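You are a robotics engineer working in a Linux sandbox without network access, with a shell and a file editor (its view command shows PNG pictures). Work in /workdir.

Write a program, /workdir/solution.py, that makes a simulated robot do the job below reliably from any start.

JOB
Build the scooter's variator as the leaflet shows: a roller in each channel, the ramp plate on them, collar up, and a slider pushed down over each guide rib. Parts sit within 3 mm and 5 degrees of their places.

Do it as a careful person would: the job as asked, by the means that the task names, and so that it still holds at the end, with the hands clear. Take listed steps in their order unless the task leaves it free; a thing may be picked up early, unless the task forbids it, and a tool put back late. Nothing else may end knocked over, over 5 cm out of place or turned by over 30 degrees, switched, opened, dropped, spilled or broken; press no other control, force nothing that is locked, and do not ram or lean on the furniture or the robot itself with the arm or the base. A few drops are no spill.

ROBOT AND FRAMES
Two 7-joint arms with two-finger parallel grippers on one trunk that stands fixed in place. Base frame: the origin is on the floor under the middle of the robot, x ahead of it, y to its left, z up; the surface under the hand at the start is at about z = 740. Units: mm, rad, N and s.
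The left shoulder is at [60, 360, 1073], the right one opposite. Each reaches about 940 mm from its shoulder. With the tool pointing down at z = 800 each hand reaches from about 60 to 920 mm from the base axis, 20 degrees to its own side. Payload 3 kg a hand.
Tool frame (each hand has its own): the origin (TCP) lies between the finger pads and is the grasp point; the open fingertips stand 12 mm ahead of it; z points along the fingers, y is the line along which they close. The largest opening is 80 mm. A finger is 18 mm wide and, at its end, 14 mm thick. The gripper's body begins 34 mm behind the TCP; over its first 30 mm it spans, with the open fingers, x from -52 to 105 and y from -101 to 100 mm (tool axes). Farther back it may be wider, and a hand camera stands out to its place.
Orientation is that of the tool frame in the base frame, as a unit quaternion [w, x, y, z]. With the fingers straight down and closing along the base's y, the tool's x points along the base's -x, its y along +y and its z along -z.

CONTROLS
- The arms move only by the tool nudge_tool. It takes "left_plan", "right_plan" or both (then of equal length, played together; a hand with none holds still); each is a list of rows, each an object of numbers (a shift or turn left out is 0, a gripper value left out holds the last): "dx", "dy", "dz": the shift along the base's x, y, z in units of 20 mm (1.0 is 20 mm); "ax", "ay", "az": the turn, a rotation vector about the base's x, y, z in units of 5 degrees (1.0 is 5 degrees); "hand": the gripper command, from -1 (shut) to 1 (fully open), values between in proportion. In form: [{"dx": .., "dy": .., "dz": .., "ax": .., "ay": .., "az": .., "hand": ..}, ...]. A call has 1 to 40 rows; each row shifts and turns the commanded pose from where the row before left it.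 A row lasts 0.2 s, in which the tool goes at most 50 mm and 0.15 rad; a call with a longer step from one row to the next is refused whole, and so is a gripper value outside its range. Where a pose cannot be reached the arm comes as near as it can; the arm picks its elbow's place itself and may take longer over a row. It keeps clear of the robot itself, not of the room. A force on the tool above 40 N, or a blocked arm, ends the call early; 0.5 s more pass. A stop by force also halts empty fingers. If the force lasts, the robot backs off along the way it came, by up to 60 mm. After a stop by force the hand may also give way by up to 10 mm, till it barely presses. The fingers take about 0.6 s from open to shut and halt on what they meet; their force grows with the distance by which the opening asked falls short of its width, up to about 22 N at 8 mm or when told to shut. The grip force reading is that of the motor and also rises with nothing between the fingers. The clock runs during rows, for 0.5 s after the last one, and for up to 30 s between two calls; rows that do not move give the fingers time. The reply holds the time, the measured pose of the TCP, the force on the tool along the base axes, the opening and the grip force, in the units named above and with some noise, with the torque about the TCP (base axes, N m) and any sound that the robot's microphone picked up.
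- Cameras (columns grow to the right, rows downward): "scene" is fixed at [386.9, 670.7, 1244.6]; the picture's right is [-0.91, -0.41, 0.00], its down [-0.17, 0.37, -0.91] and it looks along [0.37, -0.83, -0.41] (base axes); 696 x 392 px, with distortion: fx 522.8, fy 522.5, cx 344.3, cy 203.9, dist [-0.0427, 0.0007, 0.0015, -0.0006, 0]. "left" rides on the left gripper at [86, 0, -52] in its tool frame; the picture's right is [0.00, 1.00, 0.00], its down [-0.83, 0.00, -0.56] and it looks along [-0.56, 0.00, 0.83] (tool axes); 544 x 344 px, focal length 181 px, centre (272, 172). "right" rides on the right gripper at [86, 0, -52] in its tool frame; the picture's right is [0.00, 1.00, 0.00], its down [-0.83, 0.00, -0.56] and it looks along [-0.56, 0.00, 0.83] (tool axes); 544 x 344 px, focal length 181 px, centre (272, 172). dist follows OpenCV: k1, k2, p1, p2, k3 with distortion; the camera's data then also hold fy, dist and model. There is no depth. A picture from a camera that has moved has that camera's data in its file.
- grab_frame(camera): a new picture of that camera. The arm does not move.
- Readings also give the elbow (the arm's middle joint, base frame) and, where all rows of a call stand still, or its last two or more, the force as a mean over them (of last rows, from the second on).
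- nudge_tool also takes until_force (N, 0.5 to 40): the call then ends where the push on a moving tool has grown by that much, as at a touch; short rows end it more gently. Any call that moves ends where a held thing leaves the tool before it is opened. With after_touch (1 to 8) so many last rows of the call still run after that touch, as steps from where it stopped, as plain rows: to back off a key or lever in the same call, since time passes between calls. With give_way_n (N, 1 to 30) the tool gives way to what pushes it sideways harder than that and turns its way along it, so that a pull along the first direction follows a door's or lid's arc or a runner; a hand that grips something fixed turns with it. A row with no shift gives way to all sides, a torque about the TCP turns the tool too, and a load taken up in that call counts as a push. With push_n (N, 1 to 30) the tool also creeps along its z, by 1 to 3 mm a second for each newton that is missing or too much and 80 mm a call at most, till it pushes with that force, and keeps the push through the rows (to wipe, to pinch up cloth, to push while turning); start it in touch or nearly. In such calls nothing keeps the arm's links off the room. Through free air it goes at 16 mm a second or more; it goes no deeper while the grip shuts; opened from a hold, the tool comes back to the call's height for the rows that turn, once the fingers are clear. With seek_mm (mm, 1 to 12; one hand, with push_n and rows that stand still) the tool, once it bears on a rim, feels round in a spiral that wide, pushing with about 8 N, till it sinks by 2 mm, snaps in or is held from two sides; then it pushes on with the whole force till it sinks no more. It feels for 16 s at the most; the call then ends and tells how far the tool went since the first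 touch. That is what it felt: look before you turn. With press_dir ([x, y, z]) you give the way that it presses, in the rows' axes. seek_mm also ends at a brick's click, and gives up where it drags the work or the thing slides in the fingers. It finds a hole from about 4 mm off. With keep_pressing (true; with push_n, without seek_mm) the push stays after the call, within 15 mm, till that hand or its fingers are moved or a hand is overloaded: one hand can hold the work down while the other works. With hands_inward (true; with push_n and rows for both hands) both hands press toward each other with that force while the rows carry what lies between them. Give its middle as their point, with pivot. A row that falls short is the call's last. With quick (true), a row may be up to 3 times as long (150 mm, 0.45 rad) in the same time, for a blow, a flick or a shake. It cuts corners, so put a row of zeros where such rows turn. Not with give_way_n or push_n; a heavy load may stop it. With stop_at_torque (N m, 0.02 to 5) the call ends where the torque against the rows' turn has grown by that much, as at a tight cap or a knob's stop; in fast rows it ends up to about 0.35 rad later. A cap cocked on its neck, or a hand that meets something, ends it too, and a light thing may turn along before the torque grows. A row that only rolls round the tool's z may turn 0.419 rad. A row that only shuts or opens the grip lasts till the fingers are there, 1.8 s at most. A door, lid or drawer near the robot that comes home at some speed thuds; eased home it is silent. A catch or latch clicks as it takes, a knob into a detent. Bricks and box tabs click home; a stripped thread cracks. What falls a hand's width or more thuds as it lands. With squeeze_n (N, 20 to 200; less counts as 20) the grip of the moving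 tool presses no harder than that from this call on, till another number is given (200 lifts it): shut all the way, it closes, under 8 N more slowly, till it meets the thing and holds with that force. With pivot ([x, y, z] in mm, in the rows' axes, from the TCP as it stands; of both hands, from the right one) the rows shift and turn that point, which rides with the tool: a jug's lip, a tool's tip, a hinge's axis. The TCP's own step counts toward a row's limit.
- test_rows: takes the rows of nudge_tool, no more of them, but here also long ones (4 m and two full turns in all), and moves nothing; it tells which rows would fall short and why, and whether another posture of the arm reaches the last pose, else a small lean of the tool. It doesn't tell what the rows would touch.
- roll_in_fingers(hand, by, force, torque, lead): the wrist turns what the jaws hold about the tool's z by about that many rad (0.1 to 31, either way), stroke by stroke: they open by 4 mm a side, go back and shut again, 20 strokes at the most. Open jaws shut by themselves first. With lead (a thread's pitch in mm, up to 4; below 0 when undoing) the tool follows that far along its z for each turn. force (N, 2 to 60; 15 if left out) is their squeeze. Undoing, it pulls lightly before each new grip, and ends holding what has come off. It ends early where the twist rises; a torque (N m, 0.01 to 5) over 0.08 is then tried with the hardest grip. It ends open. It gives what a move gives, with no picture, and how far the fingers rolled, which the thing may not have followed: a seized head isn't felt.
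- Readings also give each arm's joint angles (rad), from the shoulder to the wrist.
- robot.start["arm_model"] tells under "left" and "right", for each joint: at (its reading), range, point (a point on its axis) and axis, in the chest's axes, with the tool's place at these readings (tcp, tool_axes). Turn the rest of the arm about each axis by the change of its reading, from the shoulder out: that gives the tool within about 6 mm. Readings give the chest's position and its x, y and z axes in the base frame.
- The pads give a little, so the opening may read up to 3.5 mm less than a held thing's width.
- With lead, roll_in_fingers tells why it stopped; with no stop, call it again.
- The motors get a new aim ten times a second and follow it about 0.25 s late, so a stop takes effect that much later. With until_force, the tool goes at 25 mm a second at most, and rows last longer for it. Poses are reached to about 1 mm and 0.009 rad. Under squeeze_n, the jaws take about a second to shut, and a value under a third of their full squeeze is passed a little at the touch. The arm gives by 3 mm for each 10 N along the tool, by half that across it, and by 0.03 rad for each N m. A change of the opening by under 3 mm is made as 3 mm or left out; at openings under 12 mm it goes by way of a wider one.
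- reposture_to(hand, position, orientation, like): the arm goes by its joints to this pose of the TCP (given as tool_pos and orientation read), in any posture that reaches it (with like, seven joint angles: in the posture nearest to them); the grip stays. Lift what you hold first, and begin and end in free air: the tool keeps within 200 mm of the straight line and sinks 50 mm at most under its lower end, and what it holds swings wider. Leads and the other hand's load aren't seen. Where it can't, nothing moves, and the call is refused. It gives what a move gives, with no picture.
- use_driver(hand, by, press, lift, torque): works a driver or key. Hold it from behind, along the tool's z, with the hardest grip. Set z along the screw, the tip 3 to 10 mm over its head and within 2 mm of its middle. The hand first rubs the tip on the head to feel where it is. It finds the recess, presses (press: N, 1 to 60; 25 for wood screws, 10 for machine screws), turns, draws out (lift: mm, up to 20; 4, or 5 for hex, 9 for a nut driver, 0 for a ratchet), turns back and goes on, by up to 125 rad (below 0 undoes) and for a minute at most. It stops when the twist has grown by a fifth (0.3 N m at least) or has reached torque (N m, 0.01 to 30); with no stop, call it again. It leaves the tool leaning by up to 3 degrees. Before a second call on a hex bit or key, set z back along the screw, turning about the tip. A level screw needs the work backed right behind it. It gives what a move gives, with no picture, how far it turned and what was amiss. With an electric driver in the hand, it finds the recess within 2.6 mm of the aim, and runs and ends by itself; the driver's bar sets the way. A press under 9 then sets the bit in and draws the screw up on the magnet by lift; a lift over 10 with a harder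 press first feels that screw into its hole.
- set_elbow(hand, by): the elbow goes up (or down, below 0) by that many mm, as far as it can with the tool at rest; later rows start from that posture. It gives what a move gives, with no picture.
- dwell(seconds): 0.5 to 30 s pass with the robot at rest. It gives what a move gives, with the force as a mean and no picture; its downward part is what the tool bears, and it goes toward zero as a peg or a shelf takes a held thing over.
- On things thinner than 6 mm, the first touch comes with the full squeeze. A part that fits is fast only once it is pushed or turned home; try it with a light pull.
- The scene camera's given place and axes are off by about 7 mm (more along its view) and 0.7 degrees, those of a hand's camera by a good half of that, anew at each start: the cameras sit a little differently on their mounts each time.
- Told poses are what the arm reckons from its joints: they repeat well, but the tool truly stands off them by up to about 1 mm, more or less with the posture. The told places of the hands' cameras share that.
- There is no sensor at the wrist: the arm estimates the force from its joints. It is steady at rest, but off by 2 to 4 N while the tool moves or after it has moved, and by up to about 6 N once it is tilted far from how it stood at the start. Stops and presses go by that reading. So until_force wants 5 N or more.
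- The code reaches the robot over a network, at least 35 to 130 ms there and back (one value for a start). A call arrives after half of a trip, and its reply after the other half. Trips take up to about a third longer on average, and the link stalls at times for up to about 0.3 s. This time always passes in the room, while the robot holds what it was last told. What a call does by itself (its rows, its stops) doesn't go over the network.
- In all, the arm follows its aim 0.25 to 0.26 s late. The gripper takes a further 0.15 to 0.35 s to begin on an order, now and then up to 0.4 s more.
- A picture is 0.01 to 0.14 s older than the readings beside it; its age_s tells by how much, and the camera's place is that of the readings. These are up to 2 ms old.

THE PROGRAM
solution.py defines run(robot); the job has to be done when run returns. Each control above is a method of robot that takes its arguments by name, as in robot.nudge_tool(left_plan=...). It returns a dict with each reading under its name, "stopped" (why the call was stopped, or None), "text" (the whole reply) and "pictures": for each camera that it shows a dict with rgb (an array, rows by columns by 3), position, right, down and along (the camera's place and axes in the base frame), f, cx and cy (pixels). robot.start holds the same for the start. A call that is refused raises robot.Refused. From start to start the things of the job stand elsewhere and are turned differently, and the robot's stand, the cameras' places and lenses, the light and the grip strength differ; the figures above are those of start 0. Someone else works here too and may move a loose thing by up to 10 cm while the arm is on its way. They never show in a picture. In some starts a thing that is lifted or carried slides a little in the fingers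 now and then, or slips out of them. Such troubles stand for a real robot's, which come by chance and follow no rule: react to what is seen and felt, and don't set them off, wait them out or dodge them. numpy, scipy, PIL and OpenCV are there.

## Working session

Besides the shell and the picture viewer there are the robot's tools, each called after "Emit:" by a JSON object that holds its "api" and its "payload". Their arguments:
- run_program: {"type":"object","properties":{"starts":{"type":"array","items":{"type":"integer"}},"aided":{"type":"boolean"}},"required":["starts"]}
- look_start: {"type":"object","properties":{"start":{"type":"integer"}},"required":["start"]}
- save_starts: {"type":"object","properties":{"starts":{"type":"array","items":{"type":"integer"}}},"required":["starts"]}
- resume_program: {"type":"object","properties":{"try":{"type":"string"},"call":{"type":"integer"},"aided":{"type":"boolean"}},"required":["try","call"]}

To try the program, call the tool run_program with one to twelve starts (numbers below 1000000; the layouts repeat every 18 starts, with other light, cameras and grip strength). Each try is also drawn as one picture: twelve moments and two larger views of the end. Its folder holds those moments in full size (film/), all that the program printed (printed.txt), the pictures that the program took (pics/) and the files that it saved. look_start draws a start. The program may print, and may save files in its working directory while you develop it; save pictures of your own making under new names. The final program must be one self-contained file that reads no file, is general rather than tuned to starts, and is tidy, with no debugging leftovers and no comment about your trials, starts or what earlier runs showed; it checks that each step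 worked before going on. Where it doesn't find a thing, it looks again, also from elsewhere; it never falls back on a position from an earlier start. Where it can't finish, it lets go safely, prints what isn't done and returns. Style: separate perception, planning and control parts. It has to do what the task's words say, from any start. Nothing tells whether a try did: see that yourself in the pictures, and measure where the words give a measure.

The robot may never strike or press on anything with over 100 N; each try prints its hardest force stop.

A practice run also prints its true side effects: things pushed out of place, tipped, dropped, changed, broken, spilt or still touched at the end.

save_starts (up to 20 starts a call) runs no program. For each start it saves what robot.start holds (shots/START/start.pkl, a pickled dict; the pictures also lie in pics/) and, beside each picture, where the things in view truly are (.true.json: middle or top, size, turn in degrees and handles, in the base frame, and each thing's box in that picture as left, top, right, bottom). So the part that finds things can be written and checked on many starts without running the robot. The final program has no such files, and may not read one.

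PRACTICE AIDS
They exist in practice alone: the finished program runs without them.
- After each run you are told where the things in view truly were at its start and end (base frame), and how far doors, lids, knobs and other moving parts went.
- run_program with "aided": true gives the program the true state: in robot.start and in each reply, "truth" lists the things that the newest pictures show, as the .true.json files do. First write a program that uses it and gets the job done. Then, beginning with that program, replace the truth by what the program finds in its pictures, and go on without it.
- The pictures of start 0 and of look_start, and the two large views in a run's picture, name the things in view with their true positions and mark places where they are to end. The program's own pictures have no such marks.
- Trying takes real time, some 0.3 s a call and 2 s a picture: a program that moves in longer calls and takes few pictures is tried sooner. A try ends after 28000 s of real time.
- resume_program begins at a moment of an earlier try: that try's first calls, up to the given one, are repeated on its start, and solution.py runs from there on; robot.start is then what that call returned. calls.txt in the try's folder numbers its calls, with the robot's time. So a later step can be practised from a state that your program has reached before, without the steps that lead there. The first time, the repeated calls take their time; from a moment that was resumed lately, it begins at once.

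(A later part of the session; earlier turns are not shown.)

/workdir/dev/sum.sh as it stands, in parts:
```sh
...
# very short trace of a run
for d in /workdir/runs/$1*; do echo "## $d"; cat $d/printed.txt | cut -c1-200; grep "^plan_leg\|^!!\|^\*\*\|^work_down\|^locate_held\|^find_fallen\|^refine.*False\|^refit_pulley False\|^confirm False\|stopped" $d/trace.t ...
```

View /workdir/runs/055_start343/film.png

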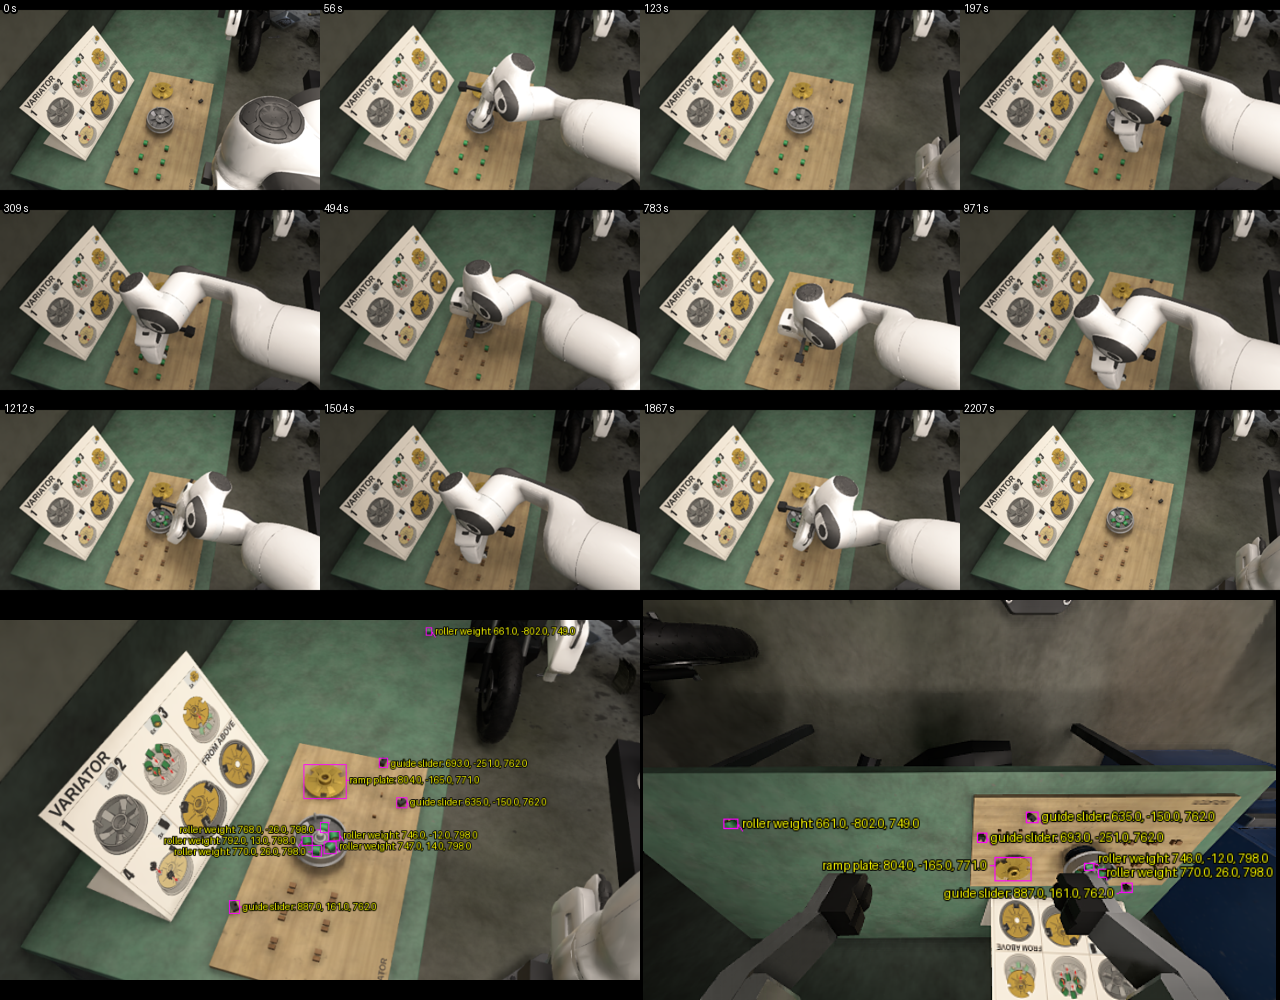

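View /workdir/runs/055_start347/film.png

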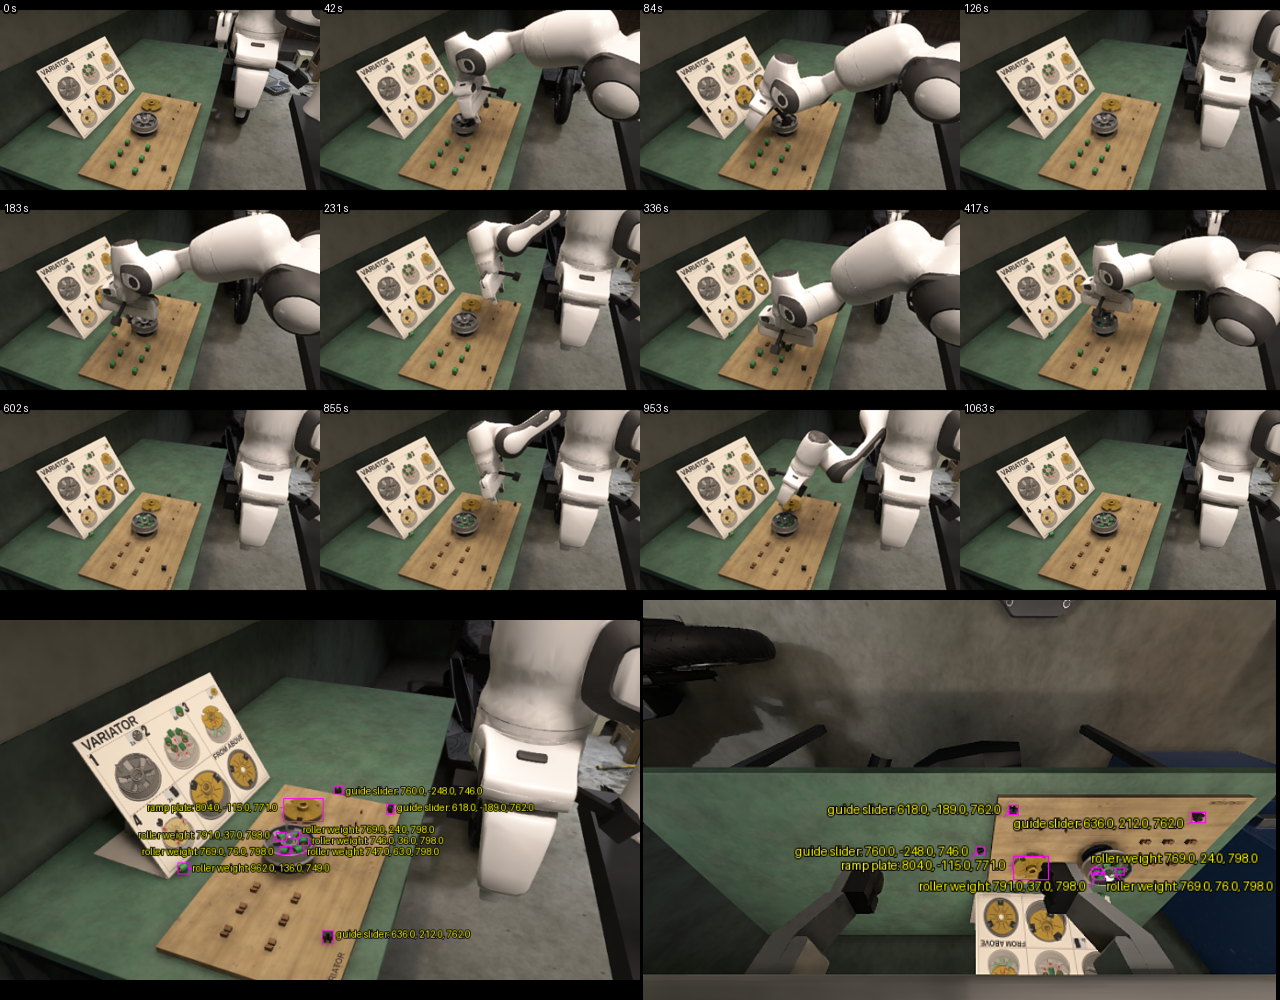

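```bash
cd /workdir && cat src/50_planning.py
```

```text
# --------------------------------------------------------------------------------------
# Planning: reach and clearance
# --------------------------------------------------------------------------------------

SHOULDERS = {"left": np.array([60.0, 360, 1073]), "right": np.array([60.0, -360, 1073])}
TWIST_MIDDLE, TWIST_RANGE = {"left": -45.0, "right": 45.0}, 152.0
FLANGE_BACK, WRIST_OFFSET, WRIST_REACH, REACH_MARGIN = 207.0, 88.0, 719.4, 8.0
FINGERTIP, FINGER_PLAY, WIDEST = 12.0, 6.0, 80


def tool_pose(position, roll, lean=0.0, tilt=0.0):
    """Roll is the heading that the camera looks toward, lean lowers the camera's side, and tilt one finger."""
    return shift(*position) @ turn("z", roll) @ turn("x", tilt) @ turn("y", -lean) @ np.diag([-1.0, 1, -1, 1])


def lean_of(tools):
    return np.degrees(np.arctan2(-tools[..., 2, 0], -tools[..., 2, 2]))


def flange_of(tools):
    return tools[..., :3, 3] - FLANGE_BACK * tools[..., :3, 2]


def heading_to(side, points):
    ahead = points - SHOULDERS[side]
    return np.degrees(np.arctan2(ahead[..., 1], ahead[..., 0]))


def twist_of(side, tools):
    """How far the last joint is from the middle of its range."""
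    roll = np.degrees(np.arctan2(-tools[..., 0, 1], tools[..., 1, 1]))
    return wrapped(roll - heading_to(side, flange_of(tools)) - TWIST_MIDDLE[side])


def spare_reach(side, tools):
    ahead = flange_of(tools) - SHOULDERS[side]
    depth = np.sum(ahead * tools[..., :3, 2], -1)
    across = np.linalg.norm(ahead - depth[..., None] * tools[..., :3, 2], axis=-1)
    return WRIST_REACH - np.hypot(depth, across - WRIST_OFFSET)


def posture_cost(side, tools):
    """How awkward these tool poses are for an arm; infinite where it cannot take them."""
    spare, twist = spare_reach(side, tools), np.abs(twist_of(side, tools))
    cost = np.maximum(0, 30 - spare) / 30 + np.maximum(0, twist - 120) / 30
    return np.where((spare > REACH_MARGIN) & (twist < TWIST_RANGE), cost, np.inf)


def skin_points(corners, spacing):
    """Points spread over the hull of these corners."""
    points = []
    for a, b, c in corners[ConvexHull(corners).simplices]:
        count = int(2 * np.linalg.norm([b - a, c - a, c - b], axis=1).max() / spacing) + 1
        u, v = np.nonzero(np.add.outer(np.arange(count + 1), np.arange(count + 1)) <= count)
        points.append(a + np.outer(u / count, b - a) + np.outer(v / count, c - a))
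    points = np.vstack([corners, *points])
    return points[np.unique(np.round(points / spacing), axis=0, return_index=True)[1]]


def hand_body_points():
    """The palm with its cable box, the camera with its bracket, and the wrist, in the tool frame."""
    solids = ([box_corners((-17, 17), (-93, 93), [-34]), box_corners((-20, 20), (-102, 102), (-44, -100)),
               ring_points(33, -80)],
              [box_corners((-52, -20), (-16, 16), (-45, -80))],
              [box_corners((77, 90), (-16, 16), [-47]), box_corners((60, 105), (-16, 16), (-61, -80))],
              [box_corners([20], (-8, 8), (-82, -96)), box_corners([64], (-8, 8), (-65, -79))],
              [ring_points(50, -100), ring_points(62, -150), ring_points(62, -200)])
    return np.vstack([skin_points(np.vstack(solid), spacing) for solid, spacing in zip(solids, (7, 6, 7, 7, 30))])


@functools.lru_cache(None)
def finger_points(narrowest, widest):
    """What the fingers sweep between two openings: their tips, and the rest of them."""
    inner, outer = narrowest / 2, widest / 2
    tip = skin_points(np.vstack([box_corners((-8.8, 8.8), (inner, outer + 14.6), (-6, 9.5)),
                                 box_corners((-6, 6), (inner, outer + 14.6), [FINGERTIP])]), 2.0)
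    rest = skin_points(np.vstack([box_corners((-9, 9), (inner + 8, outer + 15.5), [-6]),
                                  box_corners((-10.5, 10.5), (inner + 11, outer + 25.5), (-23, -34))]), 5.0)
    return tuple(np.vstack([points, points * [1, -1, 1]]) for points in (tip, rest))


HAND_BODY = hand_body_points()


class Terrain:
    """The height of everything that stands about, on a grid of 1 mm."""

    CORNER, CELLS = np.array([250.0, -800.0]), (1000, 1600)

    def __init__(self, things, beneath=None):
        self.heights = np.zeros(self.CELLS, np.float32) if beneath is None else beneath.heights.copy()
        self.widened = {}
        for shape, pose in things:
            for corners, planes in zip(shape.corners, shape.planes):
                self._stamp(apply(pose, corners), planes @ inverse(pose))

    def _stamp(self, corners, planes):
        low = np.clip(np.floor(corners[:, :2].min(0) - self.CORNER), 0, self.CELLS).astype(int)
        high = np.clip(np.ceil(corners[:, :2].max(0) - self.CORNER) + 1, 0, self.CELLS).astype(int)
        x, y = np.ix_(*(np.arange(a, b) + c for a, b, c in zip(low, high, self.CORNER)))
        top = np.full((x.size, y.size), corners[:, 2].max())
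        bottom = np.full(top.shape, corners[:, 2].min())
        for a, b, c, d in planes:
            level = (0.3 * np.hypot(a, b) - d - a * x - b * y) / (c if abs(c) > 1e-6 else 1e-6)
            if c > -1e-6:
                top = np.minimum(top, level)
            else:
                bottom = np.maximum(bottom, level)
        patch = self.heights[low[0]:high[0], low[1]:high[1]]
        np.maximum(patch, np.where(top >= bottom, top, 0), out=patch)

    def height(self, points, radius=0):
        """The greatest height within that radius of each point."""
        if radius not in self.widened:
            disc = cv2.getStructuringElement(cv2.MORPH_ELLIPSE, (2 * radius + 1,) * 2)
            self.widened[radius] = cv2.dilate(self.heights, disc)
        i, j = (np.clip(np.rint(points[..., k] - self.CORNER[k]), 0, self.CELLS[k] - 1).astype(int)
                for k in (0, 1))
        return self.widened[radius][i, j]

    def room_under(self, poses, points, radius):
        """How far these points, placed at each of the poses, are above the terrain."""
        rooms = [np.zeros(0)]
        for first in range(0, len(poses), 200):
            some = poses[first:first + 200]
            places = points @ np.swapaxes(some[:, :3, :3], 1, 2) + some[:, None, :3, 3]
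            rooms.append((places[..., 2] - self.height(places, radius)).min(1))
        return np.concatenate(rooms)

    def room_for_hand(self, tools, narrowest, widest, radius=1, least=0.0):
        """How far the hand could go down from each pose, with that much room beside the fingertips.

        Answers below the least are only rough.
        """
        tips, fingers = finger_points(round(narrowest), round(widest))
        room = self.room_under(tools, HAND_BODY, radius + 5) - 3
        for points, more in ((fingers, 2), (tips, 0)):
            open_ones = room > least
            room[open_ones] = np.minimum(room[open_ones], self.room_under(tools[open_ones], points, radius + more))
        return room


class HollowTerrain(Terrain):
    """The terrain as it is for what comes in from the side, and so may pass under the pulley's eaves."""

    def __init__(self, things, beneath, pulley):
        super().__init__(things, beneath)
        self.foot = pulley[:3, 3]
        low = [(shape, pose) for shape, pose in things
               if pose[2, 3] < self.foot[2] + EAVES_HEIGHT and shape is not PULLEY]
        self.floor = Terrain([(PEDESTAL, pulley)] + low, beneath)

    def height(self, points, radius=0):
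        x, y, z = np.moveaxis(points - self.foot, -1, 0)
        under = z + radius + 1 < EAVES_HEIGHT - EAVES_SLOPE * np.maximum(PULLEY_RADIUS - np.hypot(x, y), 0)
        return np.where(under, self.floor.height(points, radius), super().height(points, radius))


def crossing(side, start, end):
    """Tool poses from start to end that keep the wrist in reach and its last joint in range."""
    ends = np.array([start, end])
    flanges, angles = flange_of(ends), np.c_[twist_of(side, ends), lean_of(ends), np.degrees(np.arcsin(ends[:, 2, 1]))]
    count = int(max(np.linalg.norm(flanges[1] - flanges[0]) / 30, apart(start[:3, 3], end[:3, 3]) / 30,
                    np.abs(angles[1] - angles[0]).max() / 7)) + 1
    poses = []
    for share in np.linspace(0, 1, count + 1)[1:-1]:
        mix = np.array([1 - share, share])
        flange, (twist, lean, tilt) = mix @ flanges, mix @ angles
        roll = heading_to(side, flange) + TWIST_MIDDLE[side] + twist
        pose = tool_pose(flange, roll, lean, tilt) @ shift(z=FLANGE_BACK)
        pose[2, 3] = mix @ ends[:, 2, 3]
        poses.append(pose)
    return np.array([start, *poses, end])


def plan_path(side, start, end, terrain, gaps, load=None, margin=10.0):
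    """The poses from start to end, in one arch that is no higher than the hand and the points of its load need."""
    poses = crossing(side, start, end)
    if load is not None:
        poses[1:-1, 2, 3] = min(start[2, 3], end[2, 3])
    dense = np.array([[moved_to(near, (a + share * (b - a))[:3, 3])
                       for share, near in ((0, a), (0.33, a), (0.67, b), (1, b))] for a, b in zip(poses, poses[1:])])
    dense = dense.reshape(-1, 4, 4)
    room = terrain.room_for_hand(dense, min(gaps), max(gaps), radius=8, least=-np.inf)
    if load is not None:
        room = np.minimum(room, terrain.room_under(dense, load, 8))
    needs = np.where(room < margin, dense[:, 2, 3] + margin - room, 0).reshape(-1, 4).max(1)
    needs = np.maximum(np.r_[needs, 0], np.r_[0, needs])
    arch = np.minimum(np.maximum.accumulate(needs), np.maximum.accumulate(needs[::-1])[::-1])
    poses[:, 2, 3] = np.maximum(poses[:, 2, 3], arch)
    return poses


def load_points(kind, held):
    """Points on a held part, in the tool frame."""
    return apply(held, skin_points(np.vstack(SHAPES[kind].corners), 8))


def camera_pose(eye, roll, lean):
    """The tool's pose that puts the camera there."""
    return tool_pose(eye, roll, lean) @ shift(*-NOMINAL_MOUNT[:3, 3])


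def plan_looks(target, terrain, things, starts, gap, baseline=70.0):
    """An arm and two tool poses, side by side, from which its camera sees the target closely.

    starts holds the pose of each arm. Where no look is possible, there are no poses.
    """
    tools, costs = [], []
    for roll, lean, slant, distance in itertools.product(range(0, 360, 20), (24, 12, 0, -15, -30), (-10, 5, 22, 40, 58),
                                                         (85, 105, 135, 175)):
        if 2 <= slant - lean <= 48:
            eye = apply(shift(*target) @ turn("z", roll) @ turn("y", -slant), distance * UP)
            tools.append([camera_pose(eye, roll, lean) @ shift(y=s * baseline / 2) for s in (-1, 1)])
            costs.append(distance / 30 + abs(lean) / 40 + abs(slant - 28) / 40)
    tools = np.array(tools)
    room = terrain.room_for_hand(tools.reshape(-1, 4, 4), gap, gap, radius=6).reshape(-1, 2).min(1)
    options = []
    for side, start in starts.items():
        detour = (np.abs(twist_of(side, tools[:, 0]) - twist_of(side, start)) / 200
                  + np.linalg.norm(tools[:, 0, :3, 3] - start[:3, 3], axis=1) / 400)
        totals = np.where(room > 8, costs, np.inf) + posture_cost(side, tools).sum(1) + detour
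        options += [(total, side, pair) for total, pair in zip(totals, tools) if np.isfinite(total)]
    around, best = target + ring_points(9, -3, 6), (np.inf, None, [])
    screens = [(shape, inverse(pose)) for shape, pose in things if apart(pose[:3, 3], target) < 150]
    for total, side, pair in sorted(options, key=lambda option: option[0]):
        if total >= best[0]:
            break
        for eye in (pair @ NOMINAL_MOUNT)[:, :3, 3]:
            screened = [shape.blocks(apply(back, around), apply(back, eye)) for shape, back in screens]
            total += 4 * np.any(screened, 0).mean()
        if total < best[0]:
            best = total, side, sorted(pair, key=lambda tool: apart(tool[:3, 3], starts[side][:3, 3]))
    return best[1:]


def plan_top_view(side, start, eye, terrain, gap):
    """The pose nearest to the start that holds the camera at the eye, looking down."""
    tools = np.array([camera_pose(eye, roll, lean) for roll in range(0, 360, 15) for lean in (-15, -25, -35)])
    costs = (posture_cost(side, tools) + np.abs(twist_of(side, tools) - twist_of(side, start)) / 100
             + np.maximum(0, lean_of(tools) + 25) / 10)
    costs[terrain.room_for_hand(tools, gap, gap, radius=6) < 8] = np.inf
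    if not np.isfinite(costs.min()):
        raise Setback("there is no place to look from")
    return tools[costs.argmin()]
```

```bash
cd /workdir && cat dev/hook.py dev/hook2.py dev/hook3.py | head -150; grep -c "roller slipped" runs/*/printed.txt | grep -v ":0" | sed 's/runs\///; s/\/printed.txt//' | tr '\n' ' '
```

```text
# ---- development only ----
import pickle, time, re, warnings
warnings.simplefilter("ignore")
def desc(T):
    return np.round(T[:3,3],1).tolist(),np.round(Rotation.from_matrix(T[:3,:3]).as_euler('ZYX',degrees=True),1).tolist()
class Spy:
    def __init__(s, robot):
        s._r = robot; s.start = robot.start; s.Refused = robot.Refused; s.n = 0; s.log = open('trace.txt', 'w'); s.truth = {}
    def __getattr__(s, name):
        f = getattr(s._r, name)
        def call(**kw):
            r = f(**kw); s.n += 1
            if name in ('nudge_tool',):
                for side in SIDES:
                    if side + '_plan' in kw:
                        rows = kw[side + '_plan']
                        d = [round(20 * sum(q.get(k, 0) for q in rows), 1) for k in ('dx', 'dy', 'dz')]
                        hand = [round((q['hand'] + 1) * 40, 1) for q in rows if 'hand' in q]
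                        extra = [l for l in r['text'].split('\n') if not re.match(r'(time|left|right|chest|stopped|stops)[ _:]', l)]
                        s.log.write(f"  #{s.n} t{r['time']} {side[0]} n{len(rows)} d{[float(x) for x in d]} {hand or ''} { {k: v for k, v in kw.items() if 'plan' not in k} or ''} -> {r[side + '_tool_pos']} F{r[side + '_ft_force']} gap {r[side + '_finger_gap']} {r[side + '_finger_force']} j3 {r[side + '_joint angles'][2]:.1f} {(r['stopped'] or '').split(';')[0]} {extra or ''}\n")
            if name == 'reposture_to': s.log.write(f"** reposture #{s.n} {kw['hand']} {r[kw['hand'] + '_joint angles']} {r['stopped']}\n")
            if name == 'test_rows': s.log.write(f"  #{s.n} test {r['text'][:200]}\n")
            if r.get('truth') and name == 'grab_frame': s.truth = r['truth']
            s.log.flush()
            return r
        return call
SPY = [None]
def note(*a):
    SPY[0].log.write(' '.join(str(x) for x in a) + '\n'); SPY[0].log.flush()
_look = Arm.look
def _spy_look(self):
    v = _look(self)
    n = SPY[0].n
    pickle.dump(dict(png=cv2.imencode('.png', v.rgb)[1], f=v.focal, cx=v.centre[0], cy=v.centre[1], tool=v.tool, gap=v.gap, mount=v.mount, side=self.side, truth=SPY[0].truth), open(f'view_{n:03d}.pkl', 'wb'))
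    note(f'  #{n} look', self.side, np.round(v.tool[:3,3],1), 'roll %.0f lean %.0f' % (yaw_of(v.tool @ turn('y',180)), lean_of(v.tool)), 'gap', self.gap)
    return v
Arm.look = _spy_look


def _wrap(owner,name,fmt):
    f=getattr(owner,name) if owner else globals()[name]
    def g(*a,**k):
        t=time.process_time()
        try: r=f(*a,**k)
        except Setback as e:
            note('!!',name,e); raise
        dt=time.process_time()-t
        m=fmt(r,*a,**k)
        if m: note(name,m,'(%.1fs)'%dt if dt>1.5 else '')
        return r
    if owner: setattr(owner,name,g)
    else: globals()[name]=g
def _state(sc): 
    return dict(board=sc.board,pulley=sc.pulley,loose=[(p.kind,p.pose,p.seen_by) for p in sc.loose],seated=sc.seated,stands=[('c' if s is CRADLE else s.corners[0],p) for s,p in sc.stands])
_pl=plan_leg
def plan_leg(kind,sc):
    pickle.dump(_state(sc),open(f'state_{SPY[0].n:03d}.pkl','wb')); return _pl(kind,sc)
def _leg(l,kind,sc):
    return f'=== {kind} {l.side} w{l.width:.0f} aside {l.aside:.0f} from {desc(l.part.pose)} seat {l.seat} cost {l.cost:.1f} lean {lean_of(l.picking_pose):.0f}->{lean_of(l.target@l.grasp):.0f} target {np.round(l.target[:3,3])} way {np.round(l.way_out)}'
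_wrap(None,'plan_leg',_leg)
_wrap(None,'calibrate_mount',lambda r,v:f'{desc(inverse(NOMINAL_MOUNT)@r[0])} {r[1]:.2f}')
_wrap(Scene,'find_loose',lambda r,s,*v:str([(p.kind[0],np.round(p.pose[:3,3]).astype(int).tolist(),p.seen_by) for p in s.loose]))
_wrap(Scene,'refine',lambda r,s,p,v:f'{p.kind} {r} {desc(p.pose)}')
_br=Scene.bears_out
def _bo(s,k,fit,views,o):
    r=_br(s,k,fit,views,o); note('   bears_out',k,r,'sup %.2f'%fit.support,desc(fit.pose)); return r
Scene.bears_out=_bo
_fit=fit_shape; LASTFIT=[None]
def fit_shape(*a,**k):
    LASTFIT[0]=_fit(*a,**k); return LASTFIT[0]
_wrap(Scene,'refit_pulley',lambda r,s,*a,**k:f'{r} {desc(s.pulley)} sup {LASTFIT[0].support:.2f}')
_wrap(Scene,'fit_in_seat',lambda r,s,k,n,v:f'{k} {n} {desc(inverse(s.pulley@SEATS[k][n])@r[0].pose)} sup {r[0].support:.2f} len {r[0].length:.0f} col {r[1]:.2f}')
_wrap(Job,'grip',lambda r,s,arm,leg:f'found {desc(leg.part.pose)} held {desc(arm.load.held)} plan {desc(inverse(leg.grasp))[0]}')
def _aim(r,s,arm,leg,h):
    v=LAST[0]; k=leg.part.kind; held=arm.load.held
    f=fit_shape(SHAPES[k],v.tool@held,[v],(2,.3,2,2,6,2),frame=v.tool)
    pickle.dump(dict(held=held,kind=k,seat=leg.seat,**_state(s.scene)),open(f'held_{SPY[0].n:03d}.pkl','wb'))
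    return f'in hand {desc(inverse(v.tool)@f.pose@inverse(held)@shift(*held[:3,3]))} vs {desc(held)[0]} sup {f.support:.2f}'
_wrap(Job,'aim_at_seat',_aim)
_wrap(Job,'work_down',lambda r,s,arm,home,t:f'{r} {(arm.pose-home)[:3,3].round(1)}')
_wrap(Scene,'confirm',lambda r,s,p,v:f'{r} x{len(v)} {desc(p.pose)} sup {LASTFIT[0].support:.2f}')
for _n in ('assemble','inspect','take_stock'): _wrap(Job,_n,lambda r,*a:'done')
LAST=[None]
_wrap(Arm,'look',lambda r,s:LAST.__setitem__(0,r))
_wrap(Scene,'find_fallen',lambda r,s,k,v:f'{k} {[desc(p.pose) for p in s.loose if s.in_pulley(p)]}')
MOST_IN_A_ROW=5
_run=run
def run(robot):
    SPY[0]=Spy(robot); t=time.time()
    _run(SPY[0])
    print('calls',SPY[0].n,'real %.0f'%(time.time()-t),'cpu %.0f'%time.process_time())
_wrap(None,'locate_held',lambda r,k,h,v:None if r is h else f'SLID {k} {(r-h)[:3,3].round(1)} {np.degrees(rotation_between(h,r)).round(1)}')
_wrap(None,'calibrate_wood',lambda r,v:f'{v.side} {r.round(3)}')


# ---- development only: lets parts fall on purpose, to practise the recovery ----
_follow=Arm.follow
JOB=[None]
_init=Job.__init__
def _jinit(s,r): _init(s,r); JOB[0]=s
Job.__init__=_jinit
SEATING=[False]
_aim2=Job.aim_at_seat
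def _daim(s,*a):
    SEATING[0]=True
    try: return _aim2(s,*a)
    finally: SEATING[0]=False
Job.aim_at_seat=_daim
def _dfollow(self,path,goal,gap=None,**k):
    if self.load and SEATING[0] and DROPS.get(self.load.kind):
        k=self.load.kind; d=DROPS[k].pop(0)
        if d is None: return _follow(self,path,goal,gap)
        self.aim=self.pose
        rows=self.rows_through(path[:1],20.0); p=self.aim[:3,3].copy()
        more=self.rows_through(path[1:],LOADED_STEP)
        at=p+20*np.cumsum([[r.get(a,0) for a in ('dx','dy','dz')] for r in more],0)
        i=int(np.abs(np.hypot(*(at-goal[:3,3])[:,:2].T)-d).argmin())
        more=more[:i+1]+[{},dict(hand=float((self.gap+8)/40-1)),{},{}]; self.load=None
        self.play(rows+more+[{}]); self.aim=self.pose
        note('** dropped',k,'about',np.round(at[i]))
        raise Setback('dropped on purpose')
    return _follow(self,path,goal,gap,**k)
Arm.follow=_dfollow
def _truth(r,s):
    return 'truth '+str([(t['name'].split()[-1 if 'roller' not in t['name'] else 0][0],[int(x) for x in t['centre']]) for t in SPY[0].truth if 'centre' in t and 'variator' not in t['name']])+' loose '+str([(p.kind[0],np.round(p.pose[:3,3]).astype(int).tolist()) for p in s.scene.loose])+' seated '+str(len(s.scene.seated))
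_wrap(Job,'take_stock',_truth)
_assemble=Job.assemble
def _dassemble(s):
    try: return _assemble(s)
    except Setback as e:
        if 'to be had' in str(e) or 'no way' in str(e): print('gave up:',e); return
        raise
Job.assemble=_dassemble
_fp=find_pulley
def find_pulley(overview,board):
    try: return _fp(overview,board)
    except Setback:
        place=apply(board,(0,25,0))
        guesses=[shift(*place)@turn('z',yaw) for yaw in range(0,120,8)]
        fits=[fit_shape(PULLEY,g,overview.views,(3,3,2,FIXED,FIXED,5),(5,4,3,2,1.5),[(PLATE,g@SEATS['plate'][0])]) for g in guesses]
        return max(fits,key=lambda f:f.support).pose
_explore=Job.explore
def _dexplore(s):
    v=_explore(s); s.inspect()
    if ('plate',0) in s.scene.seated:
        for n in range(6): s.scene.seated['roller',n]=ROLLER_SEATS[n]
    return v
Job.explore=_dexplore
018_start3:1 030_start13:1 031_start24:1 032_start36:1 032_start49:1 032_start53:1 034_start101:1 035_start120:1 035_start121:1 039_start129:1 040_start207:1 041_start217:1 041_start219:2 049_start305:1 050_start308:1 053_start313:1 053_start317:1 053_start323:2 054_start330:1 055_start343:2 055_start344:1 055_start347:1 
```

```bash
cd /workdir && cat dev/t93.py; for s in 343 347 344; do echo "== $s"; timeout 100 python dev/t93.py runs/055_start$s 90 | tr '|' '\n' | head -42 | paste - - - - | cut -c1-170; done; sed -n 85,260p src/10_shapes.py | grep -n "CRADLE" 
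```

```text
import sys; sys.path.insert(0,'/workdir/dev')
from lib import *
d=sys.argv[1]; lo=int(sys.argv[2])
for f in pics(d):
    v=picview(f); n=int(os.path.basename(f)[:3])
    if n>lo: print(os.path.basename(f)[:5], v.tool[:3,3].round(0).astype(int).tolist(), '%.0f/%.0f'%(yaw_of(v.tool@turn('y',180)),lean_of(v.tool)),end=' | ')
print()
== 343
091_r [757, -266, 789] 20/0 	 095_r [699, -165, 789] 20/-0 	 098_r [675, -100, 788] 20/-0 	 1000_ [713, 28, 831] 180/-25 
 1004_ [713, -28, 831] 180/-25 	 1007_ [697, 189, 872] 0/-20 	 1010_ [774, 190, 867] -180/-25 	 1014_ [698, -191, 871] 0/-20 
 1017_ [699, -2, 871] 0/-20 	 1021_ [775, 0, 866] 180/-25 	 1024_ [775, -190, 866] -180/-25 	 103_l [799, 100, 807] -91/-0 
 115_l [713, 28, 831] 180/-25 	 120_l [713, -28, 831] 180/-25 	 124_l [672, 71, 871] 0/-20 	 127_l [672, 260, 871] -0/-20 
 131_l [749, 260, 866] -180/-25 	 134_l [749, 70, 866] 180/-25 	 140_r [673, -121, 871] 0/-20 	 144_r [751, -121, 866] 180/-25 
 148_r [759, -35, 844] -160/-0 	 151_r [736, 31, 845] -160/-0 	 155_r [714, -29, 830] -180/-25 	 159_r [713, 27, 832] 180/-25 
 164_r [714, -261, 872] -0/-20 	 167_r [713, -71, 871] 0/-20 	 170_r [790, -70, 866] 180/-25 	 174_r [790, -261, 866] -180/-25 
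 179_l [712, 120, 871] -0/-20 	 183_l [789, 120, 866] -180/-25 	 188_l [714, 27, 832] 180/-25 	 192_l [713, -28, 832] -180/-25 
 196_l [697, 190, 870] -0/-20 	 199_l [774, 191, 865] -180/-25 	 204_r [698, -191, 872] 0/-20 	 207_r [698, 0, 872] -0/-20 
 210_r [776, 0, 867] 180/-25 	 213_r [775, -191, 865] -180/-25 	 218_l [799, 210, 807] -89/0 	 227_l [769, -21, 831] -90/5 
 233_l [769, -21, 848] -90/5 	 236_l [798, 147, 808] -88/0 		
== 347
094_r [711, -192, 791] 160/12 	 097_r [688, -258, 791] 160/12 	 101_r [563, -223, 790] 180/0 	 104_r [563, -154, 789] 180/-0 
 109_l [799, 150, 807] -90/-0 	 123_l [714, 78, 831] -180/-25 	 127_l [713, 22, 833] 180/-25 	 131_l [672, 120, 871] -0/-20 
 134_l [672, 309, 871] 0/-20 	 138_l [749, 310, 867] 180/-25 	 141_l [749, 119, 866] 180/-25 	 146_r [671, -70, 871] 0/-20 
 149_r [749, -70, 867] 180/-25 	 154_r [714, 22, 830] 180/-25 	 158_r [713, 79, 831] 180/-25 	 163_r [712, -209, 871] 0/-20 
 166_r [712, -19, 871] 0/-20 	 170_r [788, -20, 866] 180/-25 	 173_r [788, -209, 866] -180/-25 	 179_l [711, 170, 872] -0/-20 
 182_l [789, 170, 867] -180/-25 	 186_l [884, 171, 833] -180/-30 	 189_l [882, 102, 833] 180/-30 	 192_l [720, 152, 807] -90/0 
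 201_l [786, 40, 832] -30/4 	 209_l [787, 40, 848] -30/5 	 212_l [719, 194, 807] -90/-0 	 221_l [769, 72, 832] -90/-0 
 228_l [769, 71, 848] -90/-0 	 232_l [799, 260, 809] -90/0 	 240_l [770, 27, 836] -90/0 	 248_l [769, 27, 851] -90/-0 
 251_l [799, 195, 809] -90/0 	 261_l [749, 62, 834] -30/0 	 267_l [750, 62, 850] -30/-0 	 270_l [719, 249, 809] -90/-0 
 279_l [751, 39, 835] 30/-0 	 285_l [751, 39, 851] 30/-0 	 290_l [780, 117, 824] 75/-35 	 293_l [788, 89, 842] 75/-15 
 296_l [697, 50, 871] 0/-20 	 299_l [697, 239, 871] -0/-20 		
== 344
097_l [800, 45, 810] -89/10 	 106_l [785, -42, 834] -150/-25 	 116_l [785, -41, 849] -150/-25 	 121_r [657, 94, 800] -160/-0 
 125_r [634, 160, 801] -160/-0 	 128_r [720, 153, 808] 90/25 	 137_r [770, -72, 831] 90/0 	 144_r [769, -72, 847] 90/-1 
 149_r [681, 47, 795] -160/0 	 152_r [657, 114, 795] -160/-0 	 155_r [720, 92, 809] 91/5 	 169_r [714, -79, 830] 180/-25 
 173_r [714, -23, 831] 180/-25 	 177_r [673, -171, 871] 0/-20 	 180_r [750, -171, 866] -180/-25 	 185_l [672, 19, 871] -0/-20 
 188_l [672, 209, 871] 0/-20 	 191_l [750, 210, 866] 180/-25 	 194_l [749, 20, 866] 180/-25 	 198_l [527, 97, 776] -180/-0 
 201_l [528, 168, 776] -180/0 	 207_r [648, 140, 776] 39/-0 	 210_r [602, 194, 776] 40/0 	 213_r [572, 125, 784] 30/35 
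 222_r [780, -119, 822] -75/-35 	 225_r [788, -91, 841] -75/-15 	 228_r [713, -312, 871] 0/-20 	 231_r [712, -121, 872] 0/-20 
 235_r [790, -121, 867] -180/-25 	 238_r [790, -311, 866] -180/-25 	 242_l [712, 69, 871] -0/-20 	 246_l [789, 70, 866] -180/-26 
 249_l [528, 97, 776] 180/1 	 252_l [528, 168, 776] -180/-0 	 258_r [648, 140, 776] 40/-0 	 261_r [603, 193, 776] 40/0 
 264_r [574, 126, 787] 30/20 	 273_r [769, -28, 835] 90/-0 	 282_r [770, -28, 851] 90/-0 	 288_l [798, 107, 808] -89/0 
 296_l [748, -62, 834] -150/-10 	 302_l [748, -62, 850] -150/-10 		
22:CRADLE_HEIGHT, PLATE_STAND_HEIGHT = 14.0, 10.0
135:    shape.add_solid(box_corners((-9.8, 9.8), (-6, 6), (-CRADLE_HEIGHT, -6)))
161:BOARD, CRADLE, PEDESTAL = board_shape(), cradle_shape(), pedestal_shape()
```

```bash
cd /workdir && for d in 018_start3 030_start13 031_start24 032_start36 032_start49 032_start53 034_start101 035_start120 035_start121 039_start129 050_start308; do echo "== $d"; [ -f runs/$d/trace.txt ] && grep -n -B2 -m1 "left the tool\|gap 0\.[0-9] \|gap [123]\.[0-9] " runs/$d/trace.txt | cut -c1-210; n=$(grep -n -m1 "left the tool\|gap 0\.[0-9] " runs/$d/trace.txt | cut -d: -f1); [ -n "$n" ] && { head -$n runs/$d/trace.txt | grep "^plan_leg" | tail -1 | cut -c1-150; tail -n +$n runs/$d/trace.txt | grep -m1 "^find_loose" | cut -c1-330; }; done
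```

```text
== 018_start3
169-grip found ([799.4, 98.7, 769.3], [86.6, 0.0, -0.0]) held ([3.4, 0.0, 13.8], [0.0, 0.0, 180.0]) plan [3.5, 0.0, 14.0] 
170-  #167 t670.3 l n7 d[0.0, 0.0, 15.0]   -> [799.5, 95.0, 798.1] F[-1.2, 1.8, -1.6] gap 13.2 28.7  
171:  #168 t672.9 l n21 d[-12.4, -156.9, 55.6]   -> [791.7, 64.4, 854.2] F[1.6, -0.7, -1.0] gap 0.0 21.2 stopped in row 10 (left hand): the held thing left the tool 
plan_leg === roller left w14 aside 0 from ([799.7, 99.4, 769.4], [90.4, -0.0, -0.0]) seat 4 cost 9.5 lean -0->-15 target [793. -65. 805.] way [0. 0. 0
find_loose [('p', [804, -215, 765], 1), ('r', [655, -6, 765], 0), ('r', [718, 44, 767], 1), ('r', [798, 154, 767], 1), ('r', [718, 154, 768], 1), ('r', [719, 100, 768], 1), ('r', [797, -7, 769], 0), ('s', [614, -167, 762], 1), ('s', [869, 109, 763], 1), ('s', [712, -124, 762], 1)] (5.2s)
== 030_start13
93-grip found ([799.4, -3.5, 769.1], [93.7, 0.0, 0.0]) held ([0.3, -0.0, 14.6], [180.0, 0.0, 180.0]) plan [-0.0, -0.0, 15.0] 
94-  #92 t172.7 l n7 d[0.0, 0.0, 15.0]  {'until_force': 7} -> [798.6, 2.0, 797.1] F[0.6, -0.7, 0.3] gap 12.9 22.6 j3 0.7  
95:  #93 t174.2 l n35 d[-13.5, -112.1, 48.1]   -> [777.4, 8.2, 799.0] F[-0.2, -0.7, 0.7] gap 0.0 18.5 j3 0.7 stopped in row 5 (left hand): the held thing left the tool 
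plan_leg === roller left w14 aside 0 from ([798.7, -5.8, 768.7], [89.8, -0.0, 0.0]) seat 4 cost 13.2 lean 25->-35 target [ 793. -114.  805.] way [0. 0
find_loose [('p', [804, -266, 764], 1), ('r', [799, 105, 769], 1), ('r', [799, 49, 769], 1), ('r', [753, -51, 764], 0), ('r', [719, 105, 768], 1), ('r', [719, -6, 769], 1), ('r', [719, 49, 769], 1), ('s', [909, -231, 747], 1), ('s', [622, 20, 763], 1), ('s', [631, -74, 763], 1)] (9.3s)
== 031_start24
198-grip found ([798.4, 156.2, 767.7], [91.0, -0.0, 0.0]) held ([6.8, -0.0, 14.6], [180.0, 0.0, 180.0]) plan [6.5, -0.0, 14.0] 
199-  #178 t338.6 l n7 d[0.0, 0.0, 15.0]  {'until_force': 7} -> [798.7, 149.3, 796.8] F[0.4, 0.2, -1.0] gap 12.9 28.1 j3 0.4  
200:  #179 t341.5 l n16 d[-49.9, -191.3, 47.8]   -> [762.0, 13.7, 843.4] F[0.9, 0.1, 0.0] gap 0.0 22.6 j3 0.3 stopped in row 12 (left hand): the held thing left the tool 
plan_leg === roller left w14 aside 0 from ([799.1, 156.5, 767.7], [89.5, -0.0, 0.0]) seat 1 cost 9.7 lean -0->5 target [744. -40. 806.] way [0. 0. 0.]
find_loose [('p', [804, -216, 764], 1), ('r', [719, 46, 767], 1), ('r', [738, 20, 762], 0), ('s', [619, -312, 763], 1), ('s', [621, 118, 762], 1), ('s', [691, -51, 762], 1)] (6.0s)
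== 032_start36
218-grip found ([798.4, 155.0, 767.9], [89.3, 0.0, 0.0]) held ([6.4, -0.0, 14.3], [180.0, 0.0, 180.0]) plan [6.5, -0.0, 14.0] 
219-  #193 t357.1 l n7 d[0.0, 0.0, 15.0]  {'until_force': 7} -> [798.1, 148.5, 796.8] F[-0.1, 1.0, -0.8] gap 12.7 41.5 j3 0.2  
220:  #194 t359.1 l n16 d[-49.0, -186.9, 46.8]   -> [775.4, 72.6, 805.0] F[0.2, 0.9, 2.9] gap 0.0 31.2 j3 0.2 stopped in row 7 (left hand): the held thing left the tool 
plan_leg === roller left w14 aside 0 from ([798.7, 155.1, 768.0], [88.3, 0.0, 0.0]) seat 1 cost 9.6 lean 0->5 target [745. -36. 805.] way [0. 0. 0.] 
find_loose [('p', [804, -215, 764], 1), ('r', [783, 103, 763], 0), ('s', [859, -117, 762], 1), ('s', [762, 84, 763], 1), ('s', [620, -4, 763], 1)] (5.8s)
== 032_start49
94-grip found ([798.9, 49.8, 768.8], [89.9, 0.0, -0.0]) held ([-3.9, -0.0, 15.2], [180.0, 0.0, 180.0]) plan [-3.5, -0.0, 15.0] 
95-  #95 t172.1 l n7 d[0.0, 0.0, 15.0]  {'until_force': 7} -> [798.5, 55.0, 798.7] F[0.2, 1.2, -1.0] gap 13.0 22.1 j3 0.5  
96:  #96 t173.9 l n17 d[-14.6, -164.6, 49.5]   -> [787.6, 11.2, 810.2] F[-0.6, 0.2, -1.5] gap 0.0 17.2 j3 0.5 stopped in row 6 (left hand): the held thing left the tool 
plan_leg === roller left w14 aside 0 from ([798.7, 49.8, 768.5], [89.8, 0.0, -0.0]) seat 4 cost 11.9 lean 5->25 target [ 792. -115.  806.] way [0. 0. 
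find_loose [('p', [803, -265, 763], 1), ('r', [799, 105, 769], 1), ('r', [777, 34, 763], 0), ('r', [799, -5, 769], 1), ('r', [719, 105, 768], 1), ('r', [719, -5, 769], 1), ('r', [719, 50, 768], 1), ('s', [908, -231, 746], 1), ('s', [622, 21, 763], 1), ('s', [631, -74, 763], 1)] (6.9s)
== 032_start53
216-grip found ([719.4, 44.6, 768.7], [89.7, 0.0, 0.0]) held ([4.9, 0.0, 14.9], [0.0, 0.0, 180.0]) plan [5.0, 0.0, 15.0] 
217-  #200 t340.5 r n7 d[0.0, 0.0, 15.0]  {'until_force': 7} -> [719.1, 49.7, 798.5] F[-0.7, -1.0, -2.1] gap 12.9 20.8 j3 0.5  
218:  #201 t342.2 r n12 d[30.6, -111.3, 55.9]   -> [727.2, 19.7, 835.3] F[-1.5, 1.0, -0.6] gap 0.0 16.6 j3 0.5 stopped in row 6 (right hand): the held thing left the tool 
plan_leg === roller right w14 aside 0 from ([718.8, 44.8, 768.5], [90.6, 0.0, 0.0]) seat 2 cost 9.3 lean -0->-0 target [745. -64. 806.] way [0. 0. 0.]
find_loose [('p', [804, -216, 765], 1), ('r', [682, 31, 763], 0), ('s', [586, 21, 750], 1), ('s', [601, -79, 763], 1), ('s', [639, -17, 763], 1)] (5.3s)
== 034_start101
218-grip found ([718.5, 43.9, 768.5], [91.7, 0.0, 0.0]) held ([5.0, 0.0, 15.2], [0.0, 0.0, 180.0]) plan [5.0, 0.0, 15.0] 
219-  #195 t371.0 r n7 d[0.0, 0.0, 15.0]  {'until_force': 7} -> [718.1, 48.8, 798.1] F[2.3, 1.8, -2.2] gap 13.0 33.2 j3 0.4  
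220:  #196 t372.7 r n14 d[50.7, -121.4, 56.0]   -> [726.6, 28.4, 835.8] F[1.2, 0.9, 0.0] gap 0.0 25.4 j3 0.4 stopped in row 5 (right hand): the held thing left the tool 
plan_leg === roller right w14 aside 0 from ([718.8, 44.9, 768.3], [89.2, -0.0, 0.0]) seat 3 cost 9.3 lean 0->0 target [769. -78. 805.] way [0. 0. 0.] 
find_loose [('p', [804, -215, 763], 1), ('r', [723, 45, 768], 0), ('s', [628, -39, 763], 1), ('s', [639, -173, 763], 1), ('s', [860, -20, 762], 1)] (6.9s)
== 035_start120
156-grip found ([798.5, 154.3, 768.5], [90.0, 0.0, -0.0]) held ([6.0, 0.0, 13.1], [0.0, 0.0, 180.0]) plan [6.5, 0.0, 13.0] 
157-  #142 t268.7 l n7 d[0.0, 0.0, 15.0]  {'until_force': 7} -> [798.5, 148.5, 796.9] F[1.2, -0.6, -1.0] gap 12.9 34.0 j3 0.5  
158:  #143 t270.4 l n16 d[-29.5, -174.7, 47.9]   -> [791.5, 107.3, 808.3] F[0.3, -0.7, 0.3] gap 0.0 26.4 j3 0.5 stopped in row 5 (left hand): the held thing left the tool 
plan_leg === roller left w14 aside 0 from ([798.6, 154.6, 768.5], [89.4, 0.0, -0.0]) seat 0 cost 10.6 lean 0->10 target [769. -23. 807.] way [0. 0. 0.
find_loose [('p', [804, -216, 765], 1), ('r', [799, 100, 769], 1), ('r', [797, 120, 764], 0), ('r', [719, 45, 769], 1), ('r', [719, 100, 769], 1), ('s', [821, -308, 764], 1), ('s', [868, 68, 764], 1), ('s', [721, -187, 763], 1)] (6.6s)
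== 035_start121
201-grip found ([799.7, 104.4, 769.5], [93.5, -0.0, -0.0]) held ([-0.0, -0.0, 11.3], [180.0, 0.0, 180.0]) plan [-0.0, -0.0, 11.0] 
202-  #181 t332.7 l n7 d[0.0, 0.0, 15.0]  {'until_force': 7} -> [799.7, 104.8, 796.1] F[-1.0, 0.5, -0.3] gap 13.0 37.1 j3 0.5  
203:  #182 t334.6 l n13 d[-79.9, -110.4, 0.2]   -> [771.3, 65.1, 796.5] F[0.1, 2.4, 1.1] gap 0.0 28.7 j3 0.5 stopped in row 6 (left hand): the held thing left the tool 
plan_leg === roller left w14 aside 0 from ([799.3, 104.4, 769.4], [90.3, 0.0, 0.0]) seat None cost 13.8 lean 0->-0 target [720.  -6. 770.] way [0. 0. 
find_loose [('p', [803, -266, 764], 1), ('r', [687, 70, 763], 0), ('r', [799, -6, 770], 1), ('s', [909, -231, 747], 1), ('s', [623, 20, 764], 1), ('s', [631, -75, 764], 1)] (5.1s)
== 039_start129
173-grip found ([718.5, 99.0, 768.6], [91.8, 0.0, 0.0]) held ([-5.1, -0.0, 14.6], [180.0, 0.0, 180.0]) plan [-5.0, -0.0, 15.0] 
174-  #165 t308.1 r n7 d[0.0, 0.0, 15.0]  {'until_force': 7} -> [718.2, 91.9, 797.6] F[-0.2, -0.7, -1.0] gap 12.8 40.8 j3 0.2  
175:  #166 t310.7 r n16 d[69.7, -130.9, 56.7]   -> [764.4, 21.2, 846.0] F[-0.6, 0.2, -0.2] gap 0.0 28.9 j3 0.1 stopped in row 11 (right hand): the held thing left the tool 
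plan_leg === roller right w14 aside 0 from ([718.4, 99.8, 768.4], [88.4, 0.0, -0.0]) seat 5 cost 10.6 lean 10->-0 target [792. -36. 805.] way [0. 0. 0
find_loose [('p', [804, -215, 764], 'right'), ('r', [758, 42, 763], None), ('r', [799, 155, 769], 'left'), ('r', [719, 45, 768], 'left'), ('s', [870, 110, 763], 'left'), ('s', [713, -123, 763], 'left'), ('s', [615, -167, 763], 'left')] (8.5s)
== 050_start308
200-grip found ([798.3, 154.4, 768.3], [90.6, -0.0, -0.0]) held ([6.8, 0.0, 14.5], [0.0, 0.0, 180.0]) plan [6.5, 0.0, 14.0] 
201-  #177 t345.3 l n7 d[0.0, 0.0, 15.0]  {'until_force': 7} -> [798.6, 147.9, 797.7] F[-0.5, -0.2, -2.4] gap 12.8 43.6 j3 0.1  
202:  #178 t348.3 l n20 d[-46.1, -184.2, 57.6]   -> [769.4, 42.1, 833.1] F[0.8, -0.7, -0.4] gap 0.0 34.5 j3 0.0 stopped in row 13 (left hand): the held thing left the tool 
plan_leg === roller left w14 aside 0 from ([798.9, 154.1, 768.4], [91.1, -0.0, -0.0]) seat 2 cost 9.6 lean -0->5 target [748. -33. 805.] way [0. 0. 0.
find_loose [('p', [803, -214, 763], 'right'), ('r', [771, 64, 763], None), ('r', [718, 44, 768], 'left'), ('s', [799, -329, 748], None), ('s', [798, -316, 761], 'right'), ('s', [658, -212, 761], 'right'), ('s', [760, 112, 763], None)] (6.5s)
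```

```bash
cd /workdir && python - <<'E'
import glob,os
for s,pic in ((343,103),(347,109),(344,155)):
    d=f'runs/055_start{s}'
    P=sorted(int(os.path.basename(f).split('_')[0]) for f in glob.glob(d+'/pics/*.png')); P=[p for p in P if p]
    C=[l.split() for l in open(d+'/calls.txt')]
    G=[i for i,c in enumerate(C) if c[3]=='grab_frame']
    i=G[P.index(pic)]; j=G[P.index(pic)+1]
    print(s,' | '.join(' '.join([c[0],c[1],c[3][:5]]) for c in C[i:j+1]))
E
```

```text
343 83 164.8 grab_ | 84 166.1 nudge | 85 167.1 nudge | 86 169.0 nudge | 87 170.6 nudge | 88 172.7 nudge | 89 174.8 nudge | 90 179.7 nudge | 91 181.1 nudge | 92 182.2 dwell | 93 182.4 grab_
347 89 171.5 grab_ | 90 172.7 nudge | 91 173.7 nudge | 92 174.7 nudge | 93 175.7 nudge | 94 177.5 nudge | 95 179.5 nudge | 96 181.5 nudge | 97 183.3 nudge | 98 188.3 nudge | 99 189.7 nudge | 100 190.8 dwell | 101 190.9 grab_
344 130 259.2 grab_ | 131 260.5 nudge | 132 261.5 nudge | 133 262.5 nudge | 134 264.3 nudge | 135 266.0 nudge | 136 268.0 nudge | 137 269.7 nudge | 138 272.3 nudge | 139 277.7 nudge | 140 279.1 nudge | 141 280.1 dwell | 142 280.2 grab_
```

```bash
cd /workdir && cat > dev/watch.py <<'E'
import numpy as np
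def run(robot):
    s=robot.start
    print(s['time'],s['left_tool_pos'],s['left_finger_gap'],s['right_tool_pos'],s['right_finger_gap'],s.get('stopped'))
    last=None
    for i in range(14):
        r=robot.grab_frame(camera='scene')
        R=[([round(x) for x in t['centre']],t.get('turn',t.get('yaw'))) for t in r['truth'] if 'roller' in t['name']]
        print(r.get('time'),[x for x in R if x[0][2]!=768 and x[0][2]!=798])
        if i>3: robot.dwell(seconds=0.5)
E
cp dev/watch.py solution.py
```

```text
(no output)
```

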